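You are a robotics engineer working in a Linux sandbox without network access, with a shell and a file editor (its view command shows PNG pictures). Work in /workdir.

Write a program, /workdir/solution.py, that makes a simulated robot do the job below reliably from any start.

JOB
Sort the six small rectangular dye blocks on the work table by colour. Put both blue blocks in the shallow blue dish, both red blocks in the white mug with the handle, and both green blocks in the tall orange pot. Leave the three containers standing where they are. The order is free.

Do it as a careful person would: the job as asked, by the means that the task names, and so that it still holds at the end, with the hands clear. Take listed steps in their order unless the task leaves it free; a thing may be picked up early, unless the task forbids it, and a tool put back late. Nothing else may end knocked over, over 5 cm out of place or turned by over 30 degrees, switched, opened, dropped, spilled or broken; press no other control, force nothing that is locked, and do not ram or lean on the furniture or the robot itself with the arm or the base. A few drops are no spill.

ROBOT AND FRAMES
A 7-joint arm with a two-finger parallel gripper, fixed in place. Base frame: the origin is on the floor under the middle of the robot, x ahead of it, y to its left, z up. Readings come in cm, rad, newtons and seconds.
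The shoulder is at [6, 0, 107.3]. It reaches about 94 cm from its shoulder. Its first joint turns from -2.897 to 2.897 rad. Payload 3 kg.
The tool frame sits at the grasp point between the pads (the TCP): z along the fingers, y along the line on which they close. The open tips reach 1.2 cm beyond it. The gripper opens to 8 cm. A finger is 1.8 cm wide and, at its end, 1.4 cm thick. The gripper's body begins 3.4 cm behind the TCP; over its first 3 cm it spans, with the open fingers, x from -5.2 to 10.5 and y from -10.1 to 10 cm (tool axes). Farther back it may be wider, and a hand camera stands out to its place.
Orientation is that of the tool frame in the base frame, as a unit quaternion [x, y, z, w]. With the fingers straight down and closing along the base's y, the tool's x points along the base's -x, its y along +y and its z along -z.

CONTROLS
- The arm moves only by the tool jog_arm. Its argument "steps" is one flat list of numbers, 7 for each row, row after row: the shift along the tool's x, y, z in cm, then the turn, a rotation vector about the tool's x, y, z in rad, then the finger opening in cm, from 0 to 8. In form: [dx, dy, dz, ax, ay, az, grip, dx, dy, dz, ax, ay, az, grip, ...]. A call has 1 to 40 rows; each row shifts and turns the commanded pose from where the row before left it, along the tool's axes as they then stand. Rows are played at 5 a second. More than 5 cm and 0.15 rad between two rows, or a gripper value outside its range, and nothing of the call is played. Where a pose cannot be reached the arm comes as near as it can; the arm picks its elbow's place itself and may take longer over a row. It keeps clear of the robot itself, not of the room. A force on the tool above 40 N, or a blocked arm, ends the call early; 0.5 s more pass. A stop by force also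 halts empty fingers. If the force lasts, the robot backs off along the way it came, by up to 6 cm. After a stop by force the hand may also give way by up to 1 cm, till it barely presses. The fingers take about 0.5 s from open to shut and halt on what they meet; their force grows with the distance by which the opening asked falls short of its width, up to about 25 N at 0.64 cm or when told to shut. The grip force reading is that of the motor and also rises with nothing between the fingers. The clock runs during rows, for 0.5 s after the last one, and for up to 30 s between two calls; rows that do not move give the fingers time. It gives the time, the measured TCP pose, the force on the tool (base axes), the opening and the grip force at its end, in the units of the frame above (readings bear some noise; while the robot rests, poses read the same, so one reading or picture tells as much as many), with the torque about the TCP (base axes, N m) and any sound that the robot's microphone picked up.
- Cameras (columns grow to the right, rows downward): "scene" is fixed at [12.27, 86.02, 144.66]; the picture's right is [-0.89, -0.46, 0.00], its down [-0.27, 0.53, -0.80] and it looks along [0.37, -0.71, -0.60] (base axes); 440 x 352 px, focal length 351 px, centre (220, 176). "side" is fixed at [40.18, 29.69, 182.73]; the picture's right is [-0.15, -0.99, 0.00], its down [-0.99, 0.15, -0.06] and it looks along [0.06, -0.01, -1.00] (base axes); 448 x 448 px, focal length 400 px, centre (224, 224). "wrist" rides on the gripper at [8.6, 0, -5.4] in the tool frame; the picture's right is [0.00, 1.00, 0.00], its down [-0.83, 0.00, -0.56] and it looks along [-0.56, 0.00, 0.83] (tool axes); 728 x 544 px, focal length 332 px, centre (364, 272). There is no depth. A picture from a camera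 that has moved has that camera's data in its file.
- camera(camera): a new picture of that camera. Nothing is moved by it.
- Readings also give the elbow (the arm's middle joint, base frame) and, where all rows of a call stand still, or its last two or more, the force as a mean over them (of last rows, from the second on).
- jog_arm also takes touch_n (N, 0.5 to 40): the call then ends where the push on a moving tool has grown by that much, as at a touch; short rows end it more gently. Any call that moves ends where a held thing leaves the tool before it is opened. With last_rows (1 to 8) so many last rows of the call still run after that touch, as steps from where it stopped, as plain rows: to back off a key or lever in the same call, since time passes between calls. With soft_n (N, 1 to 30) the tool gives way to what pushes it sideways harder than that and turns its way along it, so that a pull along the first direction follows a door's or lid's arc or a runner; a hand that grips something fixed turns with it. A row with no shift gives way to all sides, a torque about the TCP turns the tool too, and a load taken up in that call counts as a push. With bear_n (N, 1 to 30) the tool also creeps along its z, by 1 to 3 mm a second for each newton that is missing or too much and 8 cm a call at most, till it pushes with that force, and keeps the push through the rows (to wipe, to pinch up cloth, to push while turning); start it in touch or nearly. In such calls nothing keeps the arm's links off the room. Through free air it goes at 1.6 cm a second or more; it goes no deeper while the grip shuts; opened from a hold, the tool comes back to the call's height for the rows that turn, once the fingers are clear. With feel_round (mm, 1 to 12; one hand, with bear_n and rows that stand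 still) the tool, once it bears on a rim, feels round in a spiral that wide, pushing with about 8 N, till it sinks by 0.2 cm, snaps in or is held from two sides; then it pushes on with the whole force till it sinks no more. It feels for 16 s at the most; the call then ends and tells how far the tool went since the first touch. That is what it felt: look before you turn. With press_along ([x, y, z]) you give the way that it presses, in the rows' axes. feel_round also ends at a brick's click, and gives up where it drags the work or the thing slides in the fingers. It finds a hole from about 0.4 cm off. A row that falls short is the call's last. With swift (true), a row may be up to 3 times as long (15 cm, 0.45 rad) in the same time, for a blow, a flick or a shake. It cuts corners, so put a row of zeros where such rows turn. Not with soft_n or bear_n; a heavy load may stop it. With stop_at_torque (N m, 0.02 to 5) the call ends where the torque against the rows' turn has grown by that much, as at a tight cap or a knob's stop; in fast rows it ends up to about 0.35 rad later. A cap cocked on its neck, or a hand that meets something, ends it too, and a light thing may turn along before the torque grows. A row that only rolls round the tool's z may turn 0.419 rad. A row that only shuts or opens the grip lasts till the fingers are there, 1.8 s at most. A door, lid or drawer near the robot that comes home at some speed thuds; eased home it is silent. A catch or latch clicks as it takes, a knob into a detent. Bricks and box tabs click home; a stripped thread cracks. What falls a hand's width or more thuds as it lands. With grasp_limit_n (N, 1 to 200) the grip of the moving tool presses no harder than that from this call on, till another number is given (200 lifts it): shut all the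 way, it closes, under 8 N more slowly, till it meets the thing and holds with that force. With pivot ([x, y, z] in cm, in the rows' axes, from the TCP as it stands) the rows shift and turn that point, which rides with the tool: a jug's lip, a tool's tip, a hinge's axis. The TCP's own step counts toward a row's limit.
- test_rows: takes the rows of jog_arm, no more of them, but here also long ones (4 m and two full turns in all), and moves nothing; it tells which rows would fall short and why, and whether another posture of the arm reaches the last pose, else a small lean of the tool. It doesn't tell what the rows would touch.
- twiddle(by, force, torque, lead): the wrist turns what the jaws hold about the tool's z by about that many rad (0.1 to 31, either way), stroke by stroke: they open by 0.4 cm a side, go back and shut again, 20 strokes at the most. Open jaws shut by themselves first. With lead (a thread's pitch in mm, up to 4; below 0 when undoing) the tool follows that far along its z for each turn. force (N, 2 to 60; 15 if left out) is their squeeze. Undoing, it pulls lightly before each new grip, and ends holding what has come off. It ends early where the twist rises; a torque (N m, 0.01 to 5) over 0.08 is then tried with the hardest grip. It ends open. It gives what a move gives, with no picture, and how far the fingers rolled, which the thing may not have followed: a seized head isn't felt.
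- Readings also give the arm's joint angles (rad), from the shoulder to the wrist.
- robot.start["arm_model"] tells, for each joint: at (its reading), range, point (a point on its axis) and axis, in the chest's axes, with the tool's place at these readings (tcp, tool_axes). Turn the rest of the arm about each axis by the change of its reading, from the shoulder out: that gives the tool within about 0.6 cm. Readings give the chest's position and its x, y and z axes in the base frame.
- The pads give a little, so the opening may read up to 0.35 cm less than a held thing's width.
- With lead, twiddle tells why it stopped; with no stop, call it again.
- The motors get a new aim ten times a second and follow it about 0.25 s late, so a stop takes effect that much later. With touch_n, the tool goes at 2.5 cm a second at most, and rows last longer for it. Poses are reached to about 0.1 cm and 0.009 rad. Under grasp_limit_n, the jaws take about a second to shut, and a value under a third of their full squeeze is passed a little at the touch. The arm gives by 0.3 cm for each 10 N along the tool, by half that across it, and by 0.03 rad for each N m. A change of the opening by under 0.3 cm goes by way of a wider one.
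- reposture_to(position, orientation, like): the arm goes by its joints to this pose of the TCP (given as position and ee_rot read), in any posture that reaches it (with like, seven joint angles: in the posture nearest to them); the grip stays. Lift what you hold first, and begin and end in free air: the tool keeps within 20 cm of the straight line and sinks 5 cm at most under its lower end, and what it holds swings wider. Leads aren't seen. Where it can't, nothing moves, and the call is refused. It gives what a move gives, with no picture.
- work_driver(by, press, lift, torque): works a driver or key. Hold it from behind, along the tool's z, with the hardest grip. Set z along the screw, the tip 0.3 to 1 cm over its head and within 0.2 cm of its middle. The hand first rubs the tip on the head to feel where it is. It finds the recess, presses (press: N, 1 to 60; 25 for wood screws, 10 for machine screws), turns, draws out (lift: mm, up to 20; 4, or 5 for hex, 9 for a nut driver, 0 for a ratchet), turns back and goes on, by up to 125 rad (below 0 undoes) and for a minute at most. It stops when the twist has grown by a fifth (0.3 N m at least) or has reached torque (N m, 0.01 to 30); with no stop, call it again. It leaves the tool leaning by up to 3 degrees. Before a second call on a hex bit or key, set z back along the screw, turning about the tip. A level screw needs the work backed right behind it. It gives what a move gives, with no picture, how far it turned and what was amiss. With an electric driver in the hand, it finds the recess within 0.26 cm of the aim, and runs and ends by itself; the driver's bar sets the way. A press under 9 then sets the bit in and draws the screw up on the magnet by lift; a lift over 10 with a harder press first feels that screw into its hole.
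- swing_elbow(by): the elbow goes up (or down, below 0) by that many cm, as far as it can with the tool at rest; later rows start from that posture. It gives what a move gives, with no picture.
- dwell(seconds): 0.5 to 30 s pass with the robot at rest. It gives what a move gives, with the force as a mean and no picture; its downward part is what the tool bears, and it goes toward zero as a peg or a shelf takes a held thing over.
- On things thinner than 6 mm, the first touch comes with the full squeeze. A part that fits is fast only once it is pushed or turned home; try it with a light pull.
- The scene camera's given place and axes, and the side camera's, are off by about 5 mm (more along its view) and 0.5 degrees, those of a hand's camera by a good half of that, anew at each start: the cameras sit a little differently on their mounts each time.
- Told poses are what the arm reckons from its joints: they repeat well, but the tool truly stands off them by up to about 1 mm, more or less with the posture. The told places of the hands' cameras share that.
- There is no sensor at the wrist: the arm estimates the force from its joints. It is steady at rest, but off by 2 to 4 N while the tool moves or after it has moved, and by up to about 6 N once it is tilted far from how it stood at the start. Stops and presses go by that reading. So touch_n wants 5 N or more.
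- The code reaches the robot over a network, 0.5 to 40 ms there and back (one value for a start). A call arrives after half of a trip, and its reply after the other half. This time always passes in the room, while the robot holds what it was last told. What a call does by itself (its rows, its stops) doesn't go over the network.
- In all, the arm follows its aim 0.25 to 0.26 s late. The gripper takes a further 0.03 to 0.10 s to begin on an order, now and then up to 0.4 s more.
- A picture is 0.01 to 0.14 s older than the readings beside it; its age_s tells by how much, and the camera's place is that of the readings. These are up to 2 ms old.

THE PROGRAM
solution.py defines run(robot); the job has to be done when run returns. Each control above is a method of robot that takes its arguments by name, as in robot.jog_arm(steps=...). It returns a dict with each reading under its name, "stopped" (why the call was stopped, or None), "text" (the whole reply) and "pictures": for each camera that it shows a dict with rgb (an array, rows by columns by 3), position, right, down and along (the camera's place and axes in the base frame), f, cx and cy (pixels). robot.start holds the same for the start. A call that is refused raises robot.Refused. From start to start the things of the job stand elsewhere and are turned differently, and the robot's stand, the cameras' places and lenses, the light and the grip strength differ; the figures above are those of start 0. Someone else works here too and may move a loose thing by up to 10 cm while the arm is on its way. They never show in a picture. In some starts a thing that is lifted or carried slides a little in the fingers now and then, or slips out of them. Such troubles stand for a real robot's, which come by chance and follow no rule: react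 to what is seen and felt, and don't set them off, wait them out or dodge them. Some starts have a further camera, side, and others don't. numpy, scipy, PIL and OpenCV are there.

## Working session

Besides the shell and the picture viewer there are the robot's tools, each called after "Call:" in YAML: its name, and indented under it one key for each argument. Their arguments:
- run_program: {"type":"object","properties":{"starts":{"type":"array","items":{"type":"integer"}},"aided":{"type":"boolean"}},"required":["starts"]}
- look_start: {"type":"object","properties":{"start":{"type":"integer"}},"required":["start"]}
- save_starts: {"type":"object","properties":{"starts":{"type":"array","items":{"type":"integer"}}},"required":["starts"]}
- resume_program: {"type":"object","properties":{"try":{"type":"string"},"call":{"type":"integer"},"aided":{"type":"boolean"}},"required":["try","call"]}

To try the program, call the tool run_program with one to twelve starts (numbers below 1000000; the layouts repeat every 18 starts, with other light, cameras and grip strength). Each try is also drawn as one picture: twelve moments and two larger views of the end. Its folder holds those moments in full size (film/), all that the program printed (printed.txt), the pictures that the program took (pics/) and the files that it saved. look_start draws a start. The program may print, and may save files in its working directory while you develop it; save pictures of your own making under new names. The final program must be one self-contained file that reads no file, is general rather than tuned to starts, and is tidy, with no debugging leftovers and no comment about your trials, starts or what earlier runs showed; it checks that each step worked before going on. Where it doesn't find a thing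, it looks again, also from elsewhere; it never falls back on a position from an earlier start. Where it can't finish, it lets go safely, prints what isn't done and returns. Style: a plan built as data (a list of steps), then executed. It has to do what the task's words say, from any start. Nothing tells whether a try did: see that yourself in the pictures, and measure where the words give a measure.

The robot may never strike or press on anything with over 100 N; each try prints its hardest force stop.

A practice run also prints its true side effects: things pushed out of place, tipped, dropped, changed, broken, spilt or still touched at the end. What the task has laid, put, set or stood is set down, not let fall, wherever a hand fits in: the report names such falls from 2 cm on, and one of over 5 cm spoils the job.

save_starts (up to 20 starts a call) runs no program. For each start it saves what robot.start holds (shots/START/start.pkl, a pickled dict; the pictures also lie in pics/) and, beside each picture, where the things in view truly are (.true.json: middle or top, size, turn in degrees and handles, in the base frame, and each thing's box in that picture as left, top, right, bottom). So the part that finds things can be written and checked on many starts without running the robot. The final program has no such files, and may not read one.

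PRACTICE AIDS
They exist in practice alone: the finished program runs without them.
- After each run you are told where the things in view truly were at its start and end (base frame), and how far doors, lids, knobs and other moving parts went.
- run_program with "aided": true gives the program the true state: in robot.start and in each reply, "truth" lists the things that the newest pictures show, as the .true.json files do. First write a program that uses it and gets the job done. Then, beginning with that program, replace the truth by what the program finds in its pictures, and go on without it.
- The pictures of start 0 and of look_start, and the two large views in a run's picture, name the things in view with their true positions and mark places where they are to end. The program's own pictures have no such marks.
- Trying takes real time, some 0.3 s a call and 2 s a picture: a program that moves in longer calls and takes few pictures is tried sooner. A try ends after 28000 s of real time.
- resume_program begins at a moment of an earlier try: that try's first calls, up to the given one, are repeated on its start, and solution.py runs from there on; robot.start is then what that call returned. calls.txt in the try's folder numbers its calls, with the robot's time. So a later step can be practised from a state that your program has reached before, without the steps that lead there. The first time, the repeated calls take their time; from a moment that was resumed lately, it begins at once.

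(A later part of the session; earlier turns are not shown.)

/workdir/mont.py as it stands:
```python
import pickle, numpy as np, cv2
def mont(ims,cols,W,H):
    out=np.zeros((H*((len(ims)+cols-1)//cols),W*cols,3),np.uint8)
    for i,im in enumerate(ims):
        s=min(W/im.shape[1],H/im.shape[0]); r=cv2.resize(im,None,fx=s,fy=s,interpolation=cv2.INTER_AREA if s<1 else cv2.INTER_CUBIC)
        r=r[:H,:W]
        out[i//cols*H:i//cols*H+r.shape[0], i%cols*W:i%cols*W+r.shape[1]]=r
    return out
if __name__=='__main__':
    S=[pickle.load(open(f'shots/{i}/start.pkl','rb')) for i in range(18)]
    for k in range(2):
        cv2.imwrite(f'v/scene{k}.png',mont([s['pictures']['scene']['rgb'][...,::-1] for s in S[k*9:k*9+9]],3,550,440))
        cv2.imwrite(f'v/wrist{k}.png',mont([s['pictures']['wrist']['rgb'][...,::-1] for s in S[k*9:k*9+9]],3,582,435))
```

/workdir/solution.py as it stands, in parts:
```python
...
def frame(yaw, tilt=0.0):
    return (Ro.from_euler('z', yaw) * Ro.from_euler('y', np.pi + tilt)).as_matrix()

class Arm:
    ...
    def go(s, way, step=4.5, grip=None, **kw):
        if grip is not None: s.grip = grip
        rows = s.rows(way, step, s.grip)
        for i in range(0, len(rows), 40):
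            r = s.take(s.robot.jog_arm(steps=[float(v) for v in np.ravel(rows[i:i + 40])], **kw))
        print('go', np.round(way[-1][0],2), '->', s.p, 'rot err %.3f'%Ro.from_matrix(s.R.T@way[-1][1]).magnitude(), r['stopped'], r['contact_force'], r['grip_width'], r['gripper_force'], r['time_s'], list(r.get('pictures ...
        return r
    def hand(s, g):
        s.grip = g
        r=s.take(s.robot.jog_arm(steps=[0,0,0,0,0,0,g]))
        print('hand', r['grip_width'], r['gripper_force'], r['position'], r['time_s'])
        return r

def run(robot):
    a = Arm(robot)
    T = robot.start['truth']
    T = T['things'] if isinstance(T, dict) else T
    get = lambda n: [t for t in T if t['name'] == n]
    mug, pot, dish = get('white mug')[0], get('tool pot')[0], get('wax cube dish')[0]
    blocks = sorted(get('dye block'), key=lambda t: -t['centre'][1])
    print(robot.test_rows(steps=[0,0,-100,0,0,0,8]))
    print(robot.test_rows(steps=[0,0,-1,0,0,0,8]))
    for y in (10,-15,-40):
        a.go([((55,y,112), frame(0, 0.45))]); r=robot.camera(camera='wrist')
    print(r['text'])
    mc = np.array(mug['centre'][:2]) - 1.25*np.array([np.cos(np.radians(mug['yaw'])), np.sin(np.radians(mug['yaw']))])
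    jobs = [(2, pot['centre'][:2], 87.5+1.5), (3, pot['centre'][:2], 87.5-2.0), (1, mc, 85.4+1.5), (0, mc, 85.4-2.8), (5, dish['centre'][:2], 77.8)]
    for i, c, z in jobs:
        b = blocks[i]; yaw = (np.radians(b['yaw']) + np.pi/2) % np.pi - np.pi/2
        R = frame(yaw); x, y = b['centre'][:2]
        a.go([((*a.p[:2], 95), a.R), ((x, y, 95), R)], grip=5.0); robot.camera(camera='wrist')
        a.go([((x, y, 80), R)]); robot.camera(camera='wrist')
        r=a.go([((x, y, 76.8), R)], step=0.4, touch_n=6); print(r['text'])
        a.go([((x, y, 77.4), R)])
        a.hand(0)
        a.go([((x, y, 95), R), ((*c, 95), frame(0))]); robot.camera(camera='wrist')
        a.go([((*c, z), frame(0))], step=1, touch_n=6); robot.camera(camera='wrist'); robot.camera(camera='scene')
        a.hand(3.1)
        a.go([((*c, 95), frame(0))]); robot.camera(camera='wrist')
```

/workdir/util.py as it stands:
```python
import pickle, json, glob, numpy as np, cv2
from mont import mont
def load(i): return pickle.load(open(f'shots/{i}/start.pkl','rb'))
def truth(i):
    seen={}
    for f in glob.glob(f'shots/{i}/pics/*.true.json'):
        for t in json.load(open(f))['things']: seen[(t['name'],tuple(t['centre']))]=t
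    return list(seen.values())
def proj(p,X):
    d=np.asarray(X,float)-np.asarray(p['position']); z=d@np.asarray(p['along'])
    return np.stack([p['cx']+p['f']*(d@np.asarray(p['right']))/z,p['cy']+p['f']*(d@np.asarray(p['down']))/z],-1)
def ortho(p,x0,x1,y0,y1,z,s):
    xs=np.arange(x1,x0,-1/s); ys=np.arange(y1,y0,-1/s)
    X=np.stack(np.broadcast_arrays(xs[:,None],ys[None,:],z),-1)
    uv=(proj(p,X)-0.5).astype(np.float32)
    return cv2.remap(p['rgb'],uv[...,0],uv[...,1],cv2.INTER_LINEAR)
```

```bash
cd /workdir; ls runs/002_start2 runs/002_start2/pics | head -40; grep -v -E '^(time_s|position|ee_rot|contact_f|torque|grip|joint|elbow|chest)' runs/002_start2/printed.txt | cut -c1-420 | head -60; head -12 runs/002_start2/calls.txt | cut -c1-200
```

```text
runs/002_start2:
calls.txt
film
film.png
pics
printed.txt
solution.py

runs/002_start2/pics:
000_scene.json
000_scene.png
000_side.json
000_side.png
000_wrist.json
000_wrist.png
004_wrist.json
004_wrist.png
007_wrist.json
007_wrist.png
009_wrist.json
009_wrist.png
012_wrist.json
012_wrist.png
014_wrist.json
014_wrist.png
020_wrist.json
020_wrist.png
022_wrist.json
022_wrist.png
023_scene.json
023_scene.png
026_wrist.json
026_wrist.png
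029_wrist.json
029_wrist.png
031_wrist.json
031_wrist.png
037_wrist.json
037_wrist.png
040_wrist.json
{'stopped': None, 'text': 'would fall short: row 1 (row 1: the arm is stretched; short by 67.5 cm and 0.0 rad; no clear posture reaches the last pose from here)', 'would fall short': 'row 1 (row 1: the arm is stretched; short by 67.5 cm and 0.0 rad; no clear posture reaches the last pose from here)', 'truth': [{'name': 'dye block', 'centre': [47.1, 2.4, 76.6], 'size': [3.5, 2.5, 1.2], 'yaw': -90.0, 'tilt': 0, 'foot_t
{'stopped': None, 'text': 'every row is in reach', 'every row is in reach': '', 'truth': [{'name': 'dye block', 'centre': [47.1, 2.4, 76.6], 'size': [3.5, 2.5, 1.2], 'yaw': -90.0, 'tilt': 0, 'foot_top_z': [76.0, 77.2]}, {'name': 'white mug', 'centre': [62.7, 6.7, 80.7], 'size': [11.9, 9.4, 9.4], 'yaw': 42.0, 'tilt': 0, 'foot_top_z': [76.0, 85.4]}, {'name': 'dye block', 'centre': [52.6, -31.2, 76.6], 'size': [3.5, 2.5
go [ 55  10 112] -> [ 55.06   9.98 111.96] rot err 0.005 None [-0.7, 1.2, -0.8] 8.0 0.1 2.9 []
go [ 55 -15 112] -> [ 54.96 -14.85 112.  ] rot err 0.003 None [-1.8, 1.5, -1.1] 8.0 0.1 5.4 []
go [ 55 -40 112] -> [ 54.89 -40.07 111.94] rot err 0.006 None [-1.0, 1.9, 0.4] 8.0 0.1 7.1 []
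taken
go [48.3 -9.6 95. ] -> [48.36 -9.76 94.86] rot err 0.006 None [-1.3, -0.1, 0.1] 5.0 0.1 10.6 []
go [48.3 -9.6 80. ] -> [48.22 -9.6  80.  ] rot err 0.001 None [-0.7, -0.1, -0.7] 5.0 0.1 11.9 []
go [48.3 -9.6 76.8] -> [48.39 -9.55 78.42] rot err 0.003 stopped in row 6: the force on the tool changed by as much as was asked; the commanded pose now lies on the row's line, as far along as the tool got [-0.8, 1.3, 1.1] 5.0 0.0 13.7 []
stopped in row 6: the force on the tool changed by as much as was asked; the commanded pose now lies on the row's line, as far along as the tool got
go [48.3 -9.6 77.4] -> [48.41 -9.57 78.32] rot err 0.022 None [-5.9, 4.1, 21.8] 4.92 0.0 14.4 []
hand 2.42 24.8 [48.29, -9.69, 77.81] 15.3
go [ 65.9 -36.5  95. ] -> [ 65.81 -36.36  94.55] rot err 0.007 None [0.1, 0.7, -0.9] 2.38 25.5 19.0 []
go [ 65.9 -36.5  89. ] -> [ 65.97 -36.53  89.07] rot err 0.003 None [-2.0, -0.4, 0.6] 2.38 24.4 21.7 []
hand 3.08 0.1 [65.97, -36.52, 89.08] 22.7
go [ 65.9 -36.5  95. ] -> [ 65.85 -36.38  94.96] rot err 0.003 None [-1.5, -0.7, -0.4] 3.08 0.0 23.6 []
go [ 51. -15.  95.] -> [ 51.09 -15.07  94.94] rot err 0.003 None [0.0, 0.5, -0.2] 4.98 0.1 27.0 []
go [ 51. -15.  80.] -> [ 50.94 -14.98  80.09] rot err 0.003 None [-1.3, 1.2, 0.6] 4.98 0.0 28.4 []
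go [ 51.  -15.   76.8] -> [ 50.99 -14.98  77.26] rot err 0.003 stopped in row 9: the force on the tool changed by as much as was asked; the commanded pose now lies on the row's line, as far along as the tool got [0.2, -0.3, -0.4] 4.98 0.1 30.9 []
stopped in row 9: the force on the tool changed by as much as was asked; the commanded pose now lies on the row's line, as far along as the tool got
go [ 51.  -15.   77.4] -> [ 50.99 -15.    77.34] rot err 0.003 None [-0.1, 0.5, -0.3] 4.98 0.2 31.6 []
hand 2.44 24.5 [50.99, -15.0, 77.35] 32.5
go [ 65.9 -36.5  95. ] -> [ 65.79 -36.62  94.95] rot err 0.008 None [-0.9, -0.7, 1.6] 2.44 24.6 36.4 []
go [ 65.9 -36.5  85.5] -> [ 65.84 -36.47  85.57] rot err 0.002 None [-1.5, 0.2, -1.2] 2.44 25.1 40.7 []
hand 2.64 0.0 [65.85, -36.47, 85.6] 46.2
go [ 65.9 -36.5  95. ] -> [ 65.88 -36.59  94.86] rot err 0.002 None [-2.6, 1.3, -0.6] 3.12 0.0 48.1 []
go [47.1  2.4 95. ] -> [46.98  2.44 95.01] rot err 0.005 None [-0.5, 0.6, 0.5] 5.02 0.1 51.2 []
go [47.1  2.4 80. ] -> [47.16  2.42 80.05] rot err 0.007 None [0.0, -0.5, 0.7] 5.02 0.0 52.5 []
go [47.1  2.4 76.8] -> [47.14  2.37 77.26] rot err 0.005 stopped in row 9: the force on the tool changed by as much as was asked; the commanded pose now lies on the row's line, as far along as the tool got [-1.2, -0.1, 0.8] 5.02 0.0 55.0 []
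stopped in row 9: the force on the tool changed by as much as was asked; the commanded pose now lies on the row's line, as far along as the tool got
go [47.1  2.4 77.4] -> [47.09  2.48 77.32] rot err 0.008 None [-0.9, 1.7, -0.4] 5.02 0.0 55.7 []
hand 2.44 24.7 [47.09, 2.47, 77.32] 57.1
go [61.77  5.86 95.  ] -> [61.75  5.75 95.07] rot err 0.006 None [-1.4, 1.3, 1.0] 2.44 25.0 60.8 []
go [61.77  5.86 86.9 ] -> [61.83  5.88 86.9 ] rot err 0.007 None [-1.9, 1.8, 1.1] 2.44 25.2 64.6 []
hand 3.12 0.1 [61.77, 5.86, 86.88] 65.5
go [61.77  5.86 95.  ] -> [61.74  5.85 95.01] rot err 0.007 None [-2.8, 0.0, 1.3] 3.12 0.0 66.4 []
go [47.6  8.5 95. ] -> [47.6   8.54 95.03] rot err 0.007 None [-1.0, -0.8, 0.2] 5.02 0.0 69.3 []
go [47.6  8.5 80. ] -> [47.69  8.56 81.69] rot err 0.006 stopped in row 4: the force on the tool passed its limit at 40 N (the readings are from after the stop); the commanded pose is now the measured one [0.1, -0.7, -0.5] 5.02 0.0 70.9 []
go [47.6  8.5 76.8] -> [47.55  8.4  77.26] rot err 0.006 stopped in row 13: the force on the tool passed its limit at 40 N (the readings are from after the stop); the commanded pose is now the measured one [-1.4, 0.3, -1.5] 5.02 0.0 74.0 []
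stops so far: 2, the hardest at 40 N
stopped in row 13: the force on the tool passed its limit at 40 N (the readings are from after the stop); the commanded pose is now the measured one
go [47.6  8.5 77.4] -> [47.64  8.46 77.35] rot err 0.006 None [-0.3, 0.7, -1.6] 5.02 0.1 74.7 []
hand 2.44 24.8 [47.64, 8.45, 77.34] 76.1
go [61.77  5.86 95.  ] -> [61.67  5.93 95.07] rot err 0.008 None [-3.5, 0.9, -0.7] 2.44 25.0 79.5 []
go [61.77  5.86 82.6 ] -> [61.82  6.03 82.58] rot err 0.008 None [-1.8, 0.6, 0.6] 2.44 25.0 85.1 []
hand 3.0 0.0 [61.88, 5.96, 82.6] 86.2
go [61.77  5.86 95.  ] -> [61.66  5.85 94.9 ] rot err 0.003 None [-1.4, 0.1, 0.6] 3.12 0.0 87.3 []
go [ 54.6 -43.8  95. ] -> [ 54.69 -43.82  95.05] rot err 0.006 None [-1.3, -0.2, 3.1] 5.02 0.1 90.5 []
go [ 54.6 -43.8  80. ] -> [ 54.56 -43.78  80.  ] rot err 0.006 None [-1.1, 0.0, 0.3] 5.02 0.0 91.8 []
go [ 54.6 -43.8  76.8] -> [ 54.59 -43.79  77.27] rot err 0.005 stopped in row 9: the force on the tool changed by as much as was asked; the commanded pose now lies on the row's line, as far along as the tool got [-1.2, -0.1, -0.8] 5.02 0.1 94.3 []
stops so far: 2, the hardest at 40 N
stopped in row 9: the force on the tool changed by as much as was asked; the commanded pose now lies on the row's line, as far along as the tool got
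go [ 54.6 -43.8  77.4] -> [ 54.59 -43.82  77.35] rot err 0.013 None [-0.8, -0.2, -0.4] 5.02 0.1 95.0 []
hand 2.44 25.0 [54.59, -43.83, 77.35] 95.9
go [ 64. -20.  95.] -> [ 63.78 -19.98  95.04] rot err 0.011 None [-1.9, 1.4, -0.1] 2.44 25.0 99.2 []
go [ 64.  -20.   77.8] -> [ 64.06 -19.97  77.79] rot err 0.006 None [-2.4, -0.7, 0.2] 2.44 24.9 106.6 []
hand 3.12 0.1 [64.05, -19.97, 77.79] 107.5
go [ 64. -20.  95.] -> [ 63.93 -20.    94.91] rot err 0.004 None [-1.6, 0.8, -1.1] 3.12 0.0 108.8 []
1 0.0 s test_rows
2 0.0 s test_rows
3 2.9 s jog_arm
4 2.9 s camera
5 5.4 s jog_arm
6 5.4 s camera
7 7.1 s jog_arm
8 7.1 s camera
9 10.6 s jog_arm
10 10.6 s camera
11 11.9 s jog_arm
12 11.9 s camera
```

View /workdir/runs/002_start2/film.png

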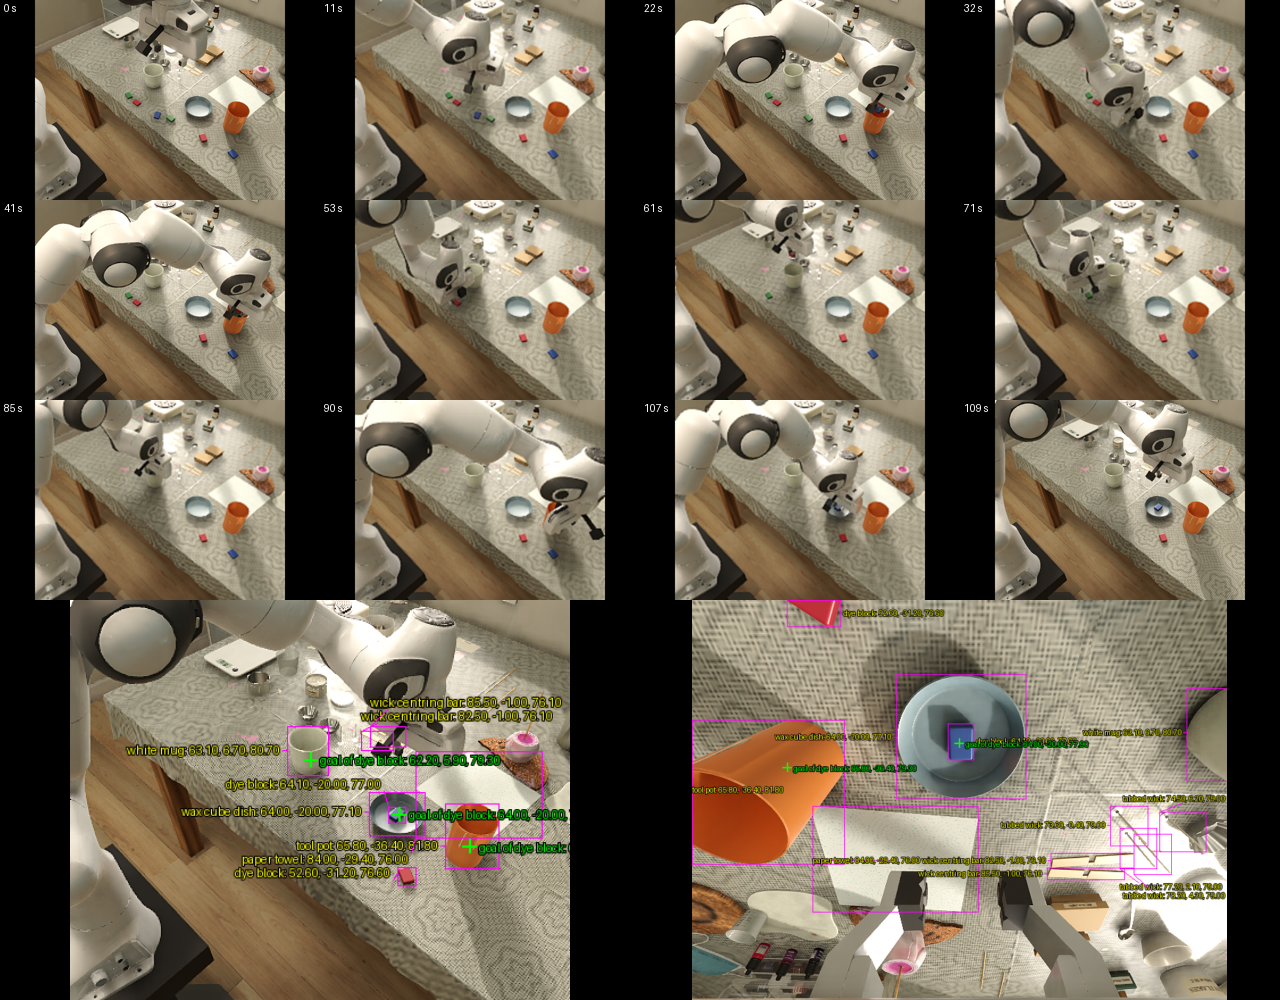

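```bash
cd /workdir; sed -n 28,45p runs/002_start2/calls.txt | tr '\n' ';'; python3 -c "
from util import *
from PIL import Image
def lp(f):
    p=json.load(open(f+'.json')); p['rgb']=np.array(Image.open(f+'.png').convert('RGB')); return p
import glob
fs=sorted(glob.glob('runs/002_start2/pics/*_wrist.png'))
print(fs)
ims=[lp(f[:-4])['rgb'][...,::-1] for f in fs[1:13]]
cv2.imwrite('v/o.png',mont(ims,4,436,326))
# finger profile in the tool frame plane x=+1
p=lp('runs/002_start2/pics/012_wrist'); p.update(position=[8.6,0,-5.4],right=[0,1,0],down=[-.826,0,-.563],along=[-.563,0,.826])
ys=np.arange(-7,7,.0125); zs=np.arange(-4,2,.0125)
X=np.stack(np.broadcast_arrays(1.0,ys[None,:],zs[:,None]),-1); uv=(proj(p,X)-.5).astype(np.float32)
im=cv2.remap(p['rgb'],uv[...,0],uv[...,1],cv2.INTER_LINEAR)[...,::-1].copy()
for k in range(0,1120,80): cv2.line(im,(k,0),(k,480),(0,255,255),1)
for k in range(0,480,80): cv2.line(im,(0,k),(1120,k),(0,255,255),1)
cv2.imwrite('v/f.png',im)
"
```

```text
28 30.9 s jog_arm;29 31.6 s jog_arm;30 32.5 s jog_arm;31 36.4 s jog_arm;32 36.4 s camera;33 40.7 s jog_arm;34 40.7 s camera;35 40.7 s camera;36 46.2 s jog_arm;37 48.1 s jog_arm;38 48.1 s camera;39 51.2 s jog_arm;40 51.2 s camera;41 52.5 s jog_arm;42 52.5 s camera;43 55.0 s jog_arm;44 55.7 s jog_arm;45 57.1 s jog_arm;['runs/002_start2/pics/000_wrist.png', 'runs/002_start2/pics/004_wrist.png', 'runs/002_start2/pics/007_wrist.png', 'runs/002_start2/pics/009_wrist.png', 'runs/002_start2/pics/012_wrist.png', 'runs/002_start2/pics/014_wrist.png', 'runs/002_start2/pics/020_wrist.png', 'runs/002_start2/pics/022_wrist.png', 'runs/002_start2/pics/026_wrist.png', 'runs/002_start2/pics/029_wrist.png', 'runs/002_start2/pics/031_wrist.png', 'runs/002_start2/pics/037_wrist.png', 'runs/002_start2/pics/040_wrist.png',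 'runs/002_start2/pics/045_wrist.png', 'runs/002_start2/pics/047_wrist.png', 'runs/002_start2/pics/050_wrist.png', 'runs/002_start2/pics/056_wrist.png', 'runs/002_start2/pics/058_wrist.png', 'runs/002_start2/pics/062_wrist.png', 'runs/002_start2/pics/064_wrist.png', 'runs/002_start2/pics/067_wrist.png', 'runs/002_start2/pics/073_wrist.png', 'runs/002_start2/pics/076_wrist.png', 'runs/002_start2/pics/080_wrist.png', 'runs/002_start2/pics/083_wrist.png', 'runs/002_start2/pics/085_wrist.png', 'runs/002_start2/pics/091_wrist.png', 'runs/002_start2/pics/094_wrist.png', 'runs/002_start2/pics/098_wrist.png']
```

View /workdir/v/o.png

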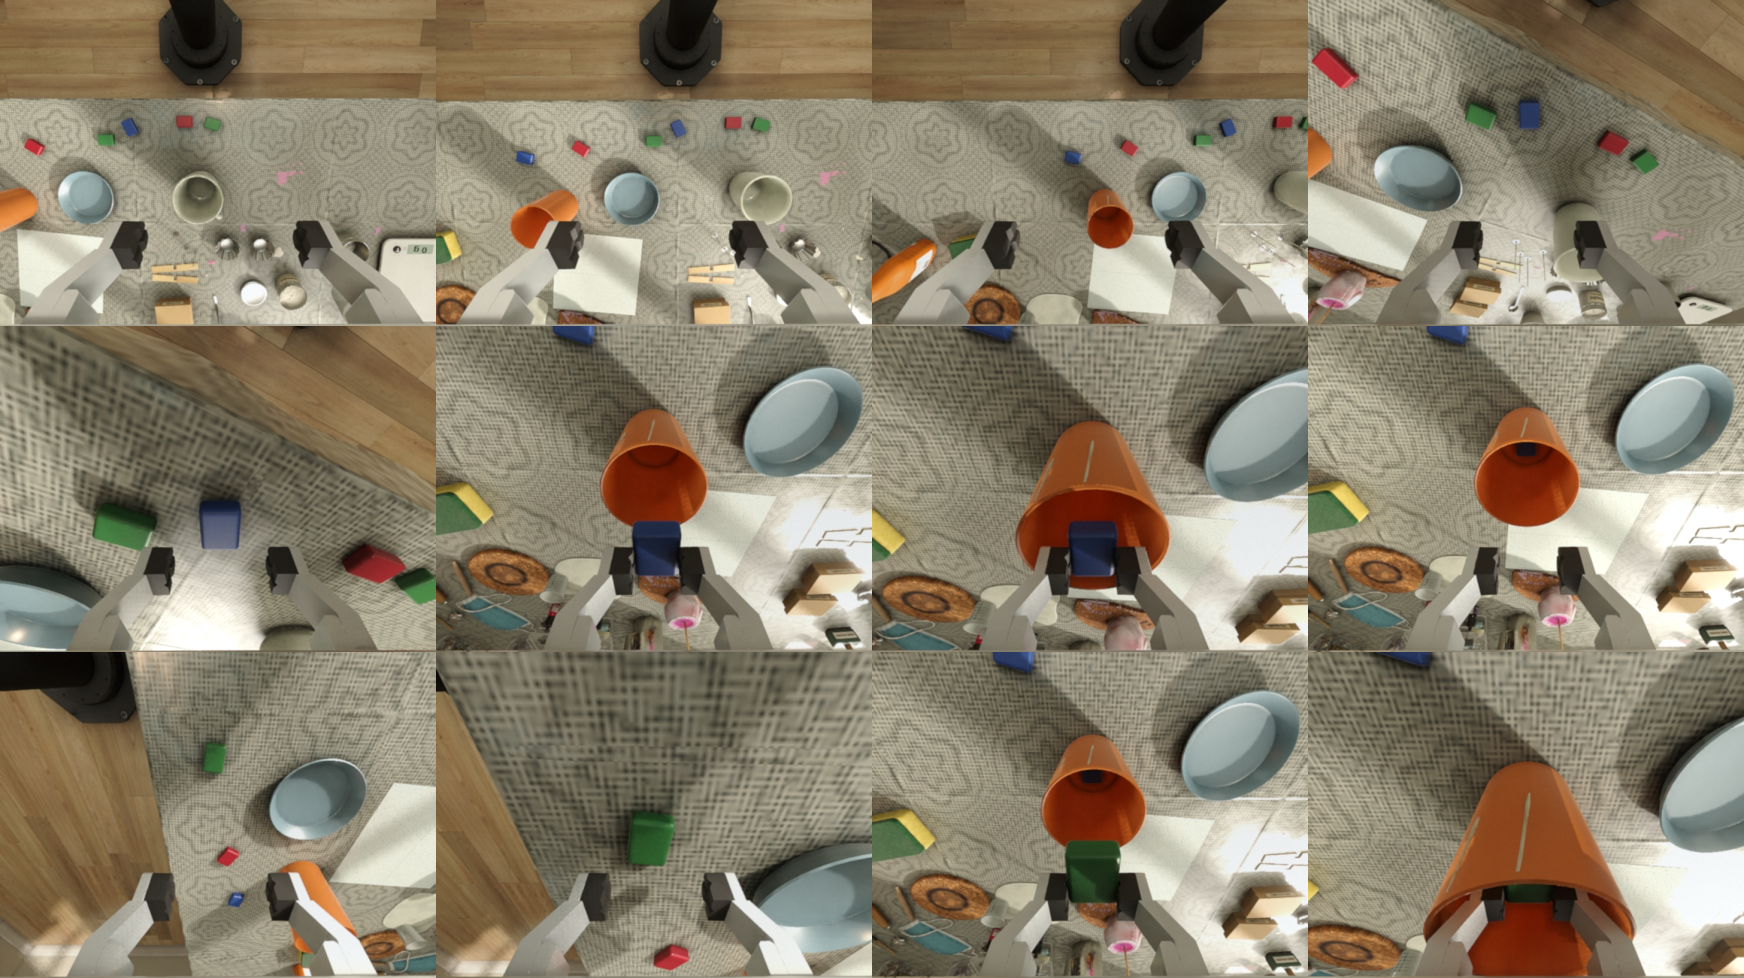

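View /workdir/v/f.png

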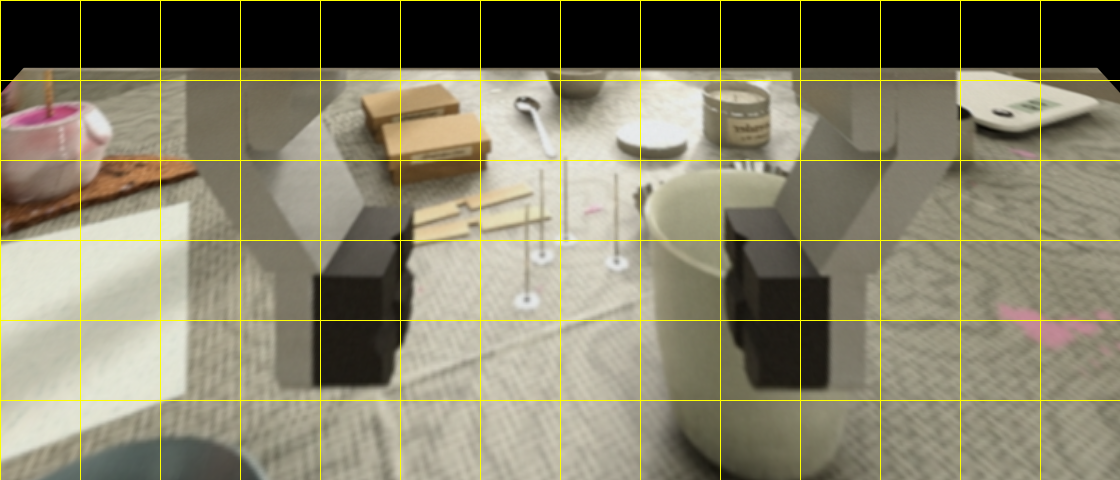

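Call:
save_starts:
  starts: [20,38,56,74,92,110,128,146]

```text
shots/20: start.pkl, pics/000_scene.true.json, pics/000_wrist.true.json, pics/000_side.true.json
shots/38: start.pkl, pics/000_scene.true.json, pics/000_wrist.true.json, pics/000_side.true.json
shots/56: start.pkl, pics/000_scene.true.json, pics/000_wrist.true.json, pics/000_side.true.json
shots/74: start.pkl, pics/000_scene.true.json, pics/000_wrist.true.json, pics/000_side.true.json
shots/92: start.pkl, pics/000_scene.true.json, pics/000_wrist.true.json, pics/000_side.true.json
shots/110: start.pkl, pics/000_scene.true.json, pics/000_wrist.true.json, pics/000_side.true.json
shots/128: start.pkl, pics/000_scene.true.json, pics/000_wrist.true.json, pics/000_side.true.json
shots/146: start.pkl, pics/000_scene.true.json, pics/000_wrist.true.json, pics/000_side.true.json
```

```bash
cd /workdir; python3 - <<'E'
from util import *
keys=[]
for i in [20,38,56,74,92,110,128,146]:
    s=load(i); keys.append(s['pictures']['scene']['f']); print(i,s['position'],list(s['pictures']),s['pictures']['scene']['f'],s['pictures']['scene']['position'],[t['centre'] for t in truth(i) if t['name']=='tool pot'])
src=open('solution.py').read()
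head=src[:src.index('def run(')]
open('exphead.py','w').write(head)
open('solution.py','w').write(head+'''
KEYS=%r
def run(robot):
    a = Arm(robot)
    T = robot.start['truth']
    k=KEYS.index(robot.start['pictures']['scene']['f'])
    get = lambda n: [t for t in T if t['name'] == n]
    mug, pot, dish = get('white mug')[0], get('tool pot')[0], get('wax cube dish')[0]
    blocks = sorted(get('dye block'), key=lambda t: -t['centre'][1])
    mc = np.array(mug['centre'][:2]) - 1.25*np.array([np.cos(np.radians(mug['yaw'])), np.sin(np.radians(mug['yaw']))])
    pc=pot['centre'][:2]
    jobs = [[(3, pc, 89.0),(3, pc, 87.5),(3, pc, 86.3),(3, pc, 85.7),(4,mc,86.9),(4,mc,85.0),(4,mc,83.6),(4,mc,82.5)][k]]
    for i, c, z in jobs:
        b = blocks[i]; yaw = (np.radians(b['yaw']) + np.pi/2) %% np.pi - np.pi/2
        R = frame(yaw); x, y = b['centre'][:2]
        a.go([((*a.p[:2], 95), a.R), ((x, y, 95), R), ((x, y, 80), R)], grip=4.0)
        a.go([((x, y, 77.4), R)], step=0.4, touch_n=6)
        a.hand(0)
        a.go([((x, y, 95), R), ((*c, 95), frame(0))])
        a.go([((*c, z), frame(0))], step=1, touch_n=6)
        a.hand(2.9)
        a.go([((*c, 95), frame(0))])
'''%keys)
E
```

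```text
20 [41.9, 4.03, 108.72] ['scene', 'wrist', 'side'] 393.2 [ 47.27 -75.83 152.35] [[65.9, -36.5, 81.8]]
38 [49.54, 21.83, 119.14] ['scene', 'wrist', 'side'] 382.2 [  9.72 -71.29 146.29] [[65.9, -36.5, 81.8]]
56 [52.71, 18.42, 113.52] ['scene', 'wrist', 'side'] 341.5 [ 91.28 -40.52 159.87] [[65.9, -36.5, 81.8]]
74 [24.08, -38.77, 109.56] ['scene', 'wrist', 'side'] 457.3 [ 22.28  48.84 142.33] [[65.9, -36.5, 81.8]]
92 [37.71, 8.99, 109.43] ['scene', 'wrist', 'side'] 407.5 [100.29   8.74 154.71] [[65.9, -36.5, 81.8]]
110 [36.99, -20.93, 110.32] ['scene', 'wrist', 'side'] 427.1 [103.05 -28.1  155.62] [[65.9, -36.5, 81.8]]
128 [40.27, 7.95, 111.6] ['scene', 'wrist', 'side'] 400.7 [106.14 -48.44 144.2 ] [[65.9, -36.5, 81.8]]
146 [38.52, -26.9, 112.88] ['scene', 'wrist', 'side'] 451.3 [ 48.97  43.   155.2 ] [[65.9, -36.5, 81.8]]
```

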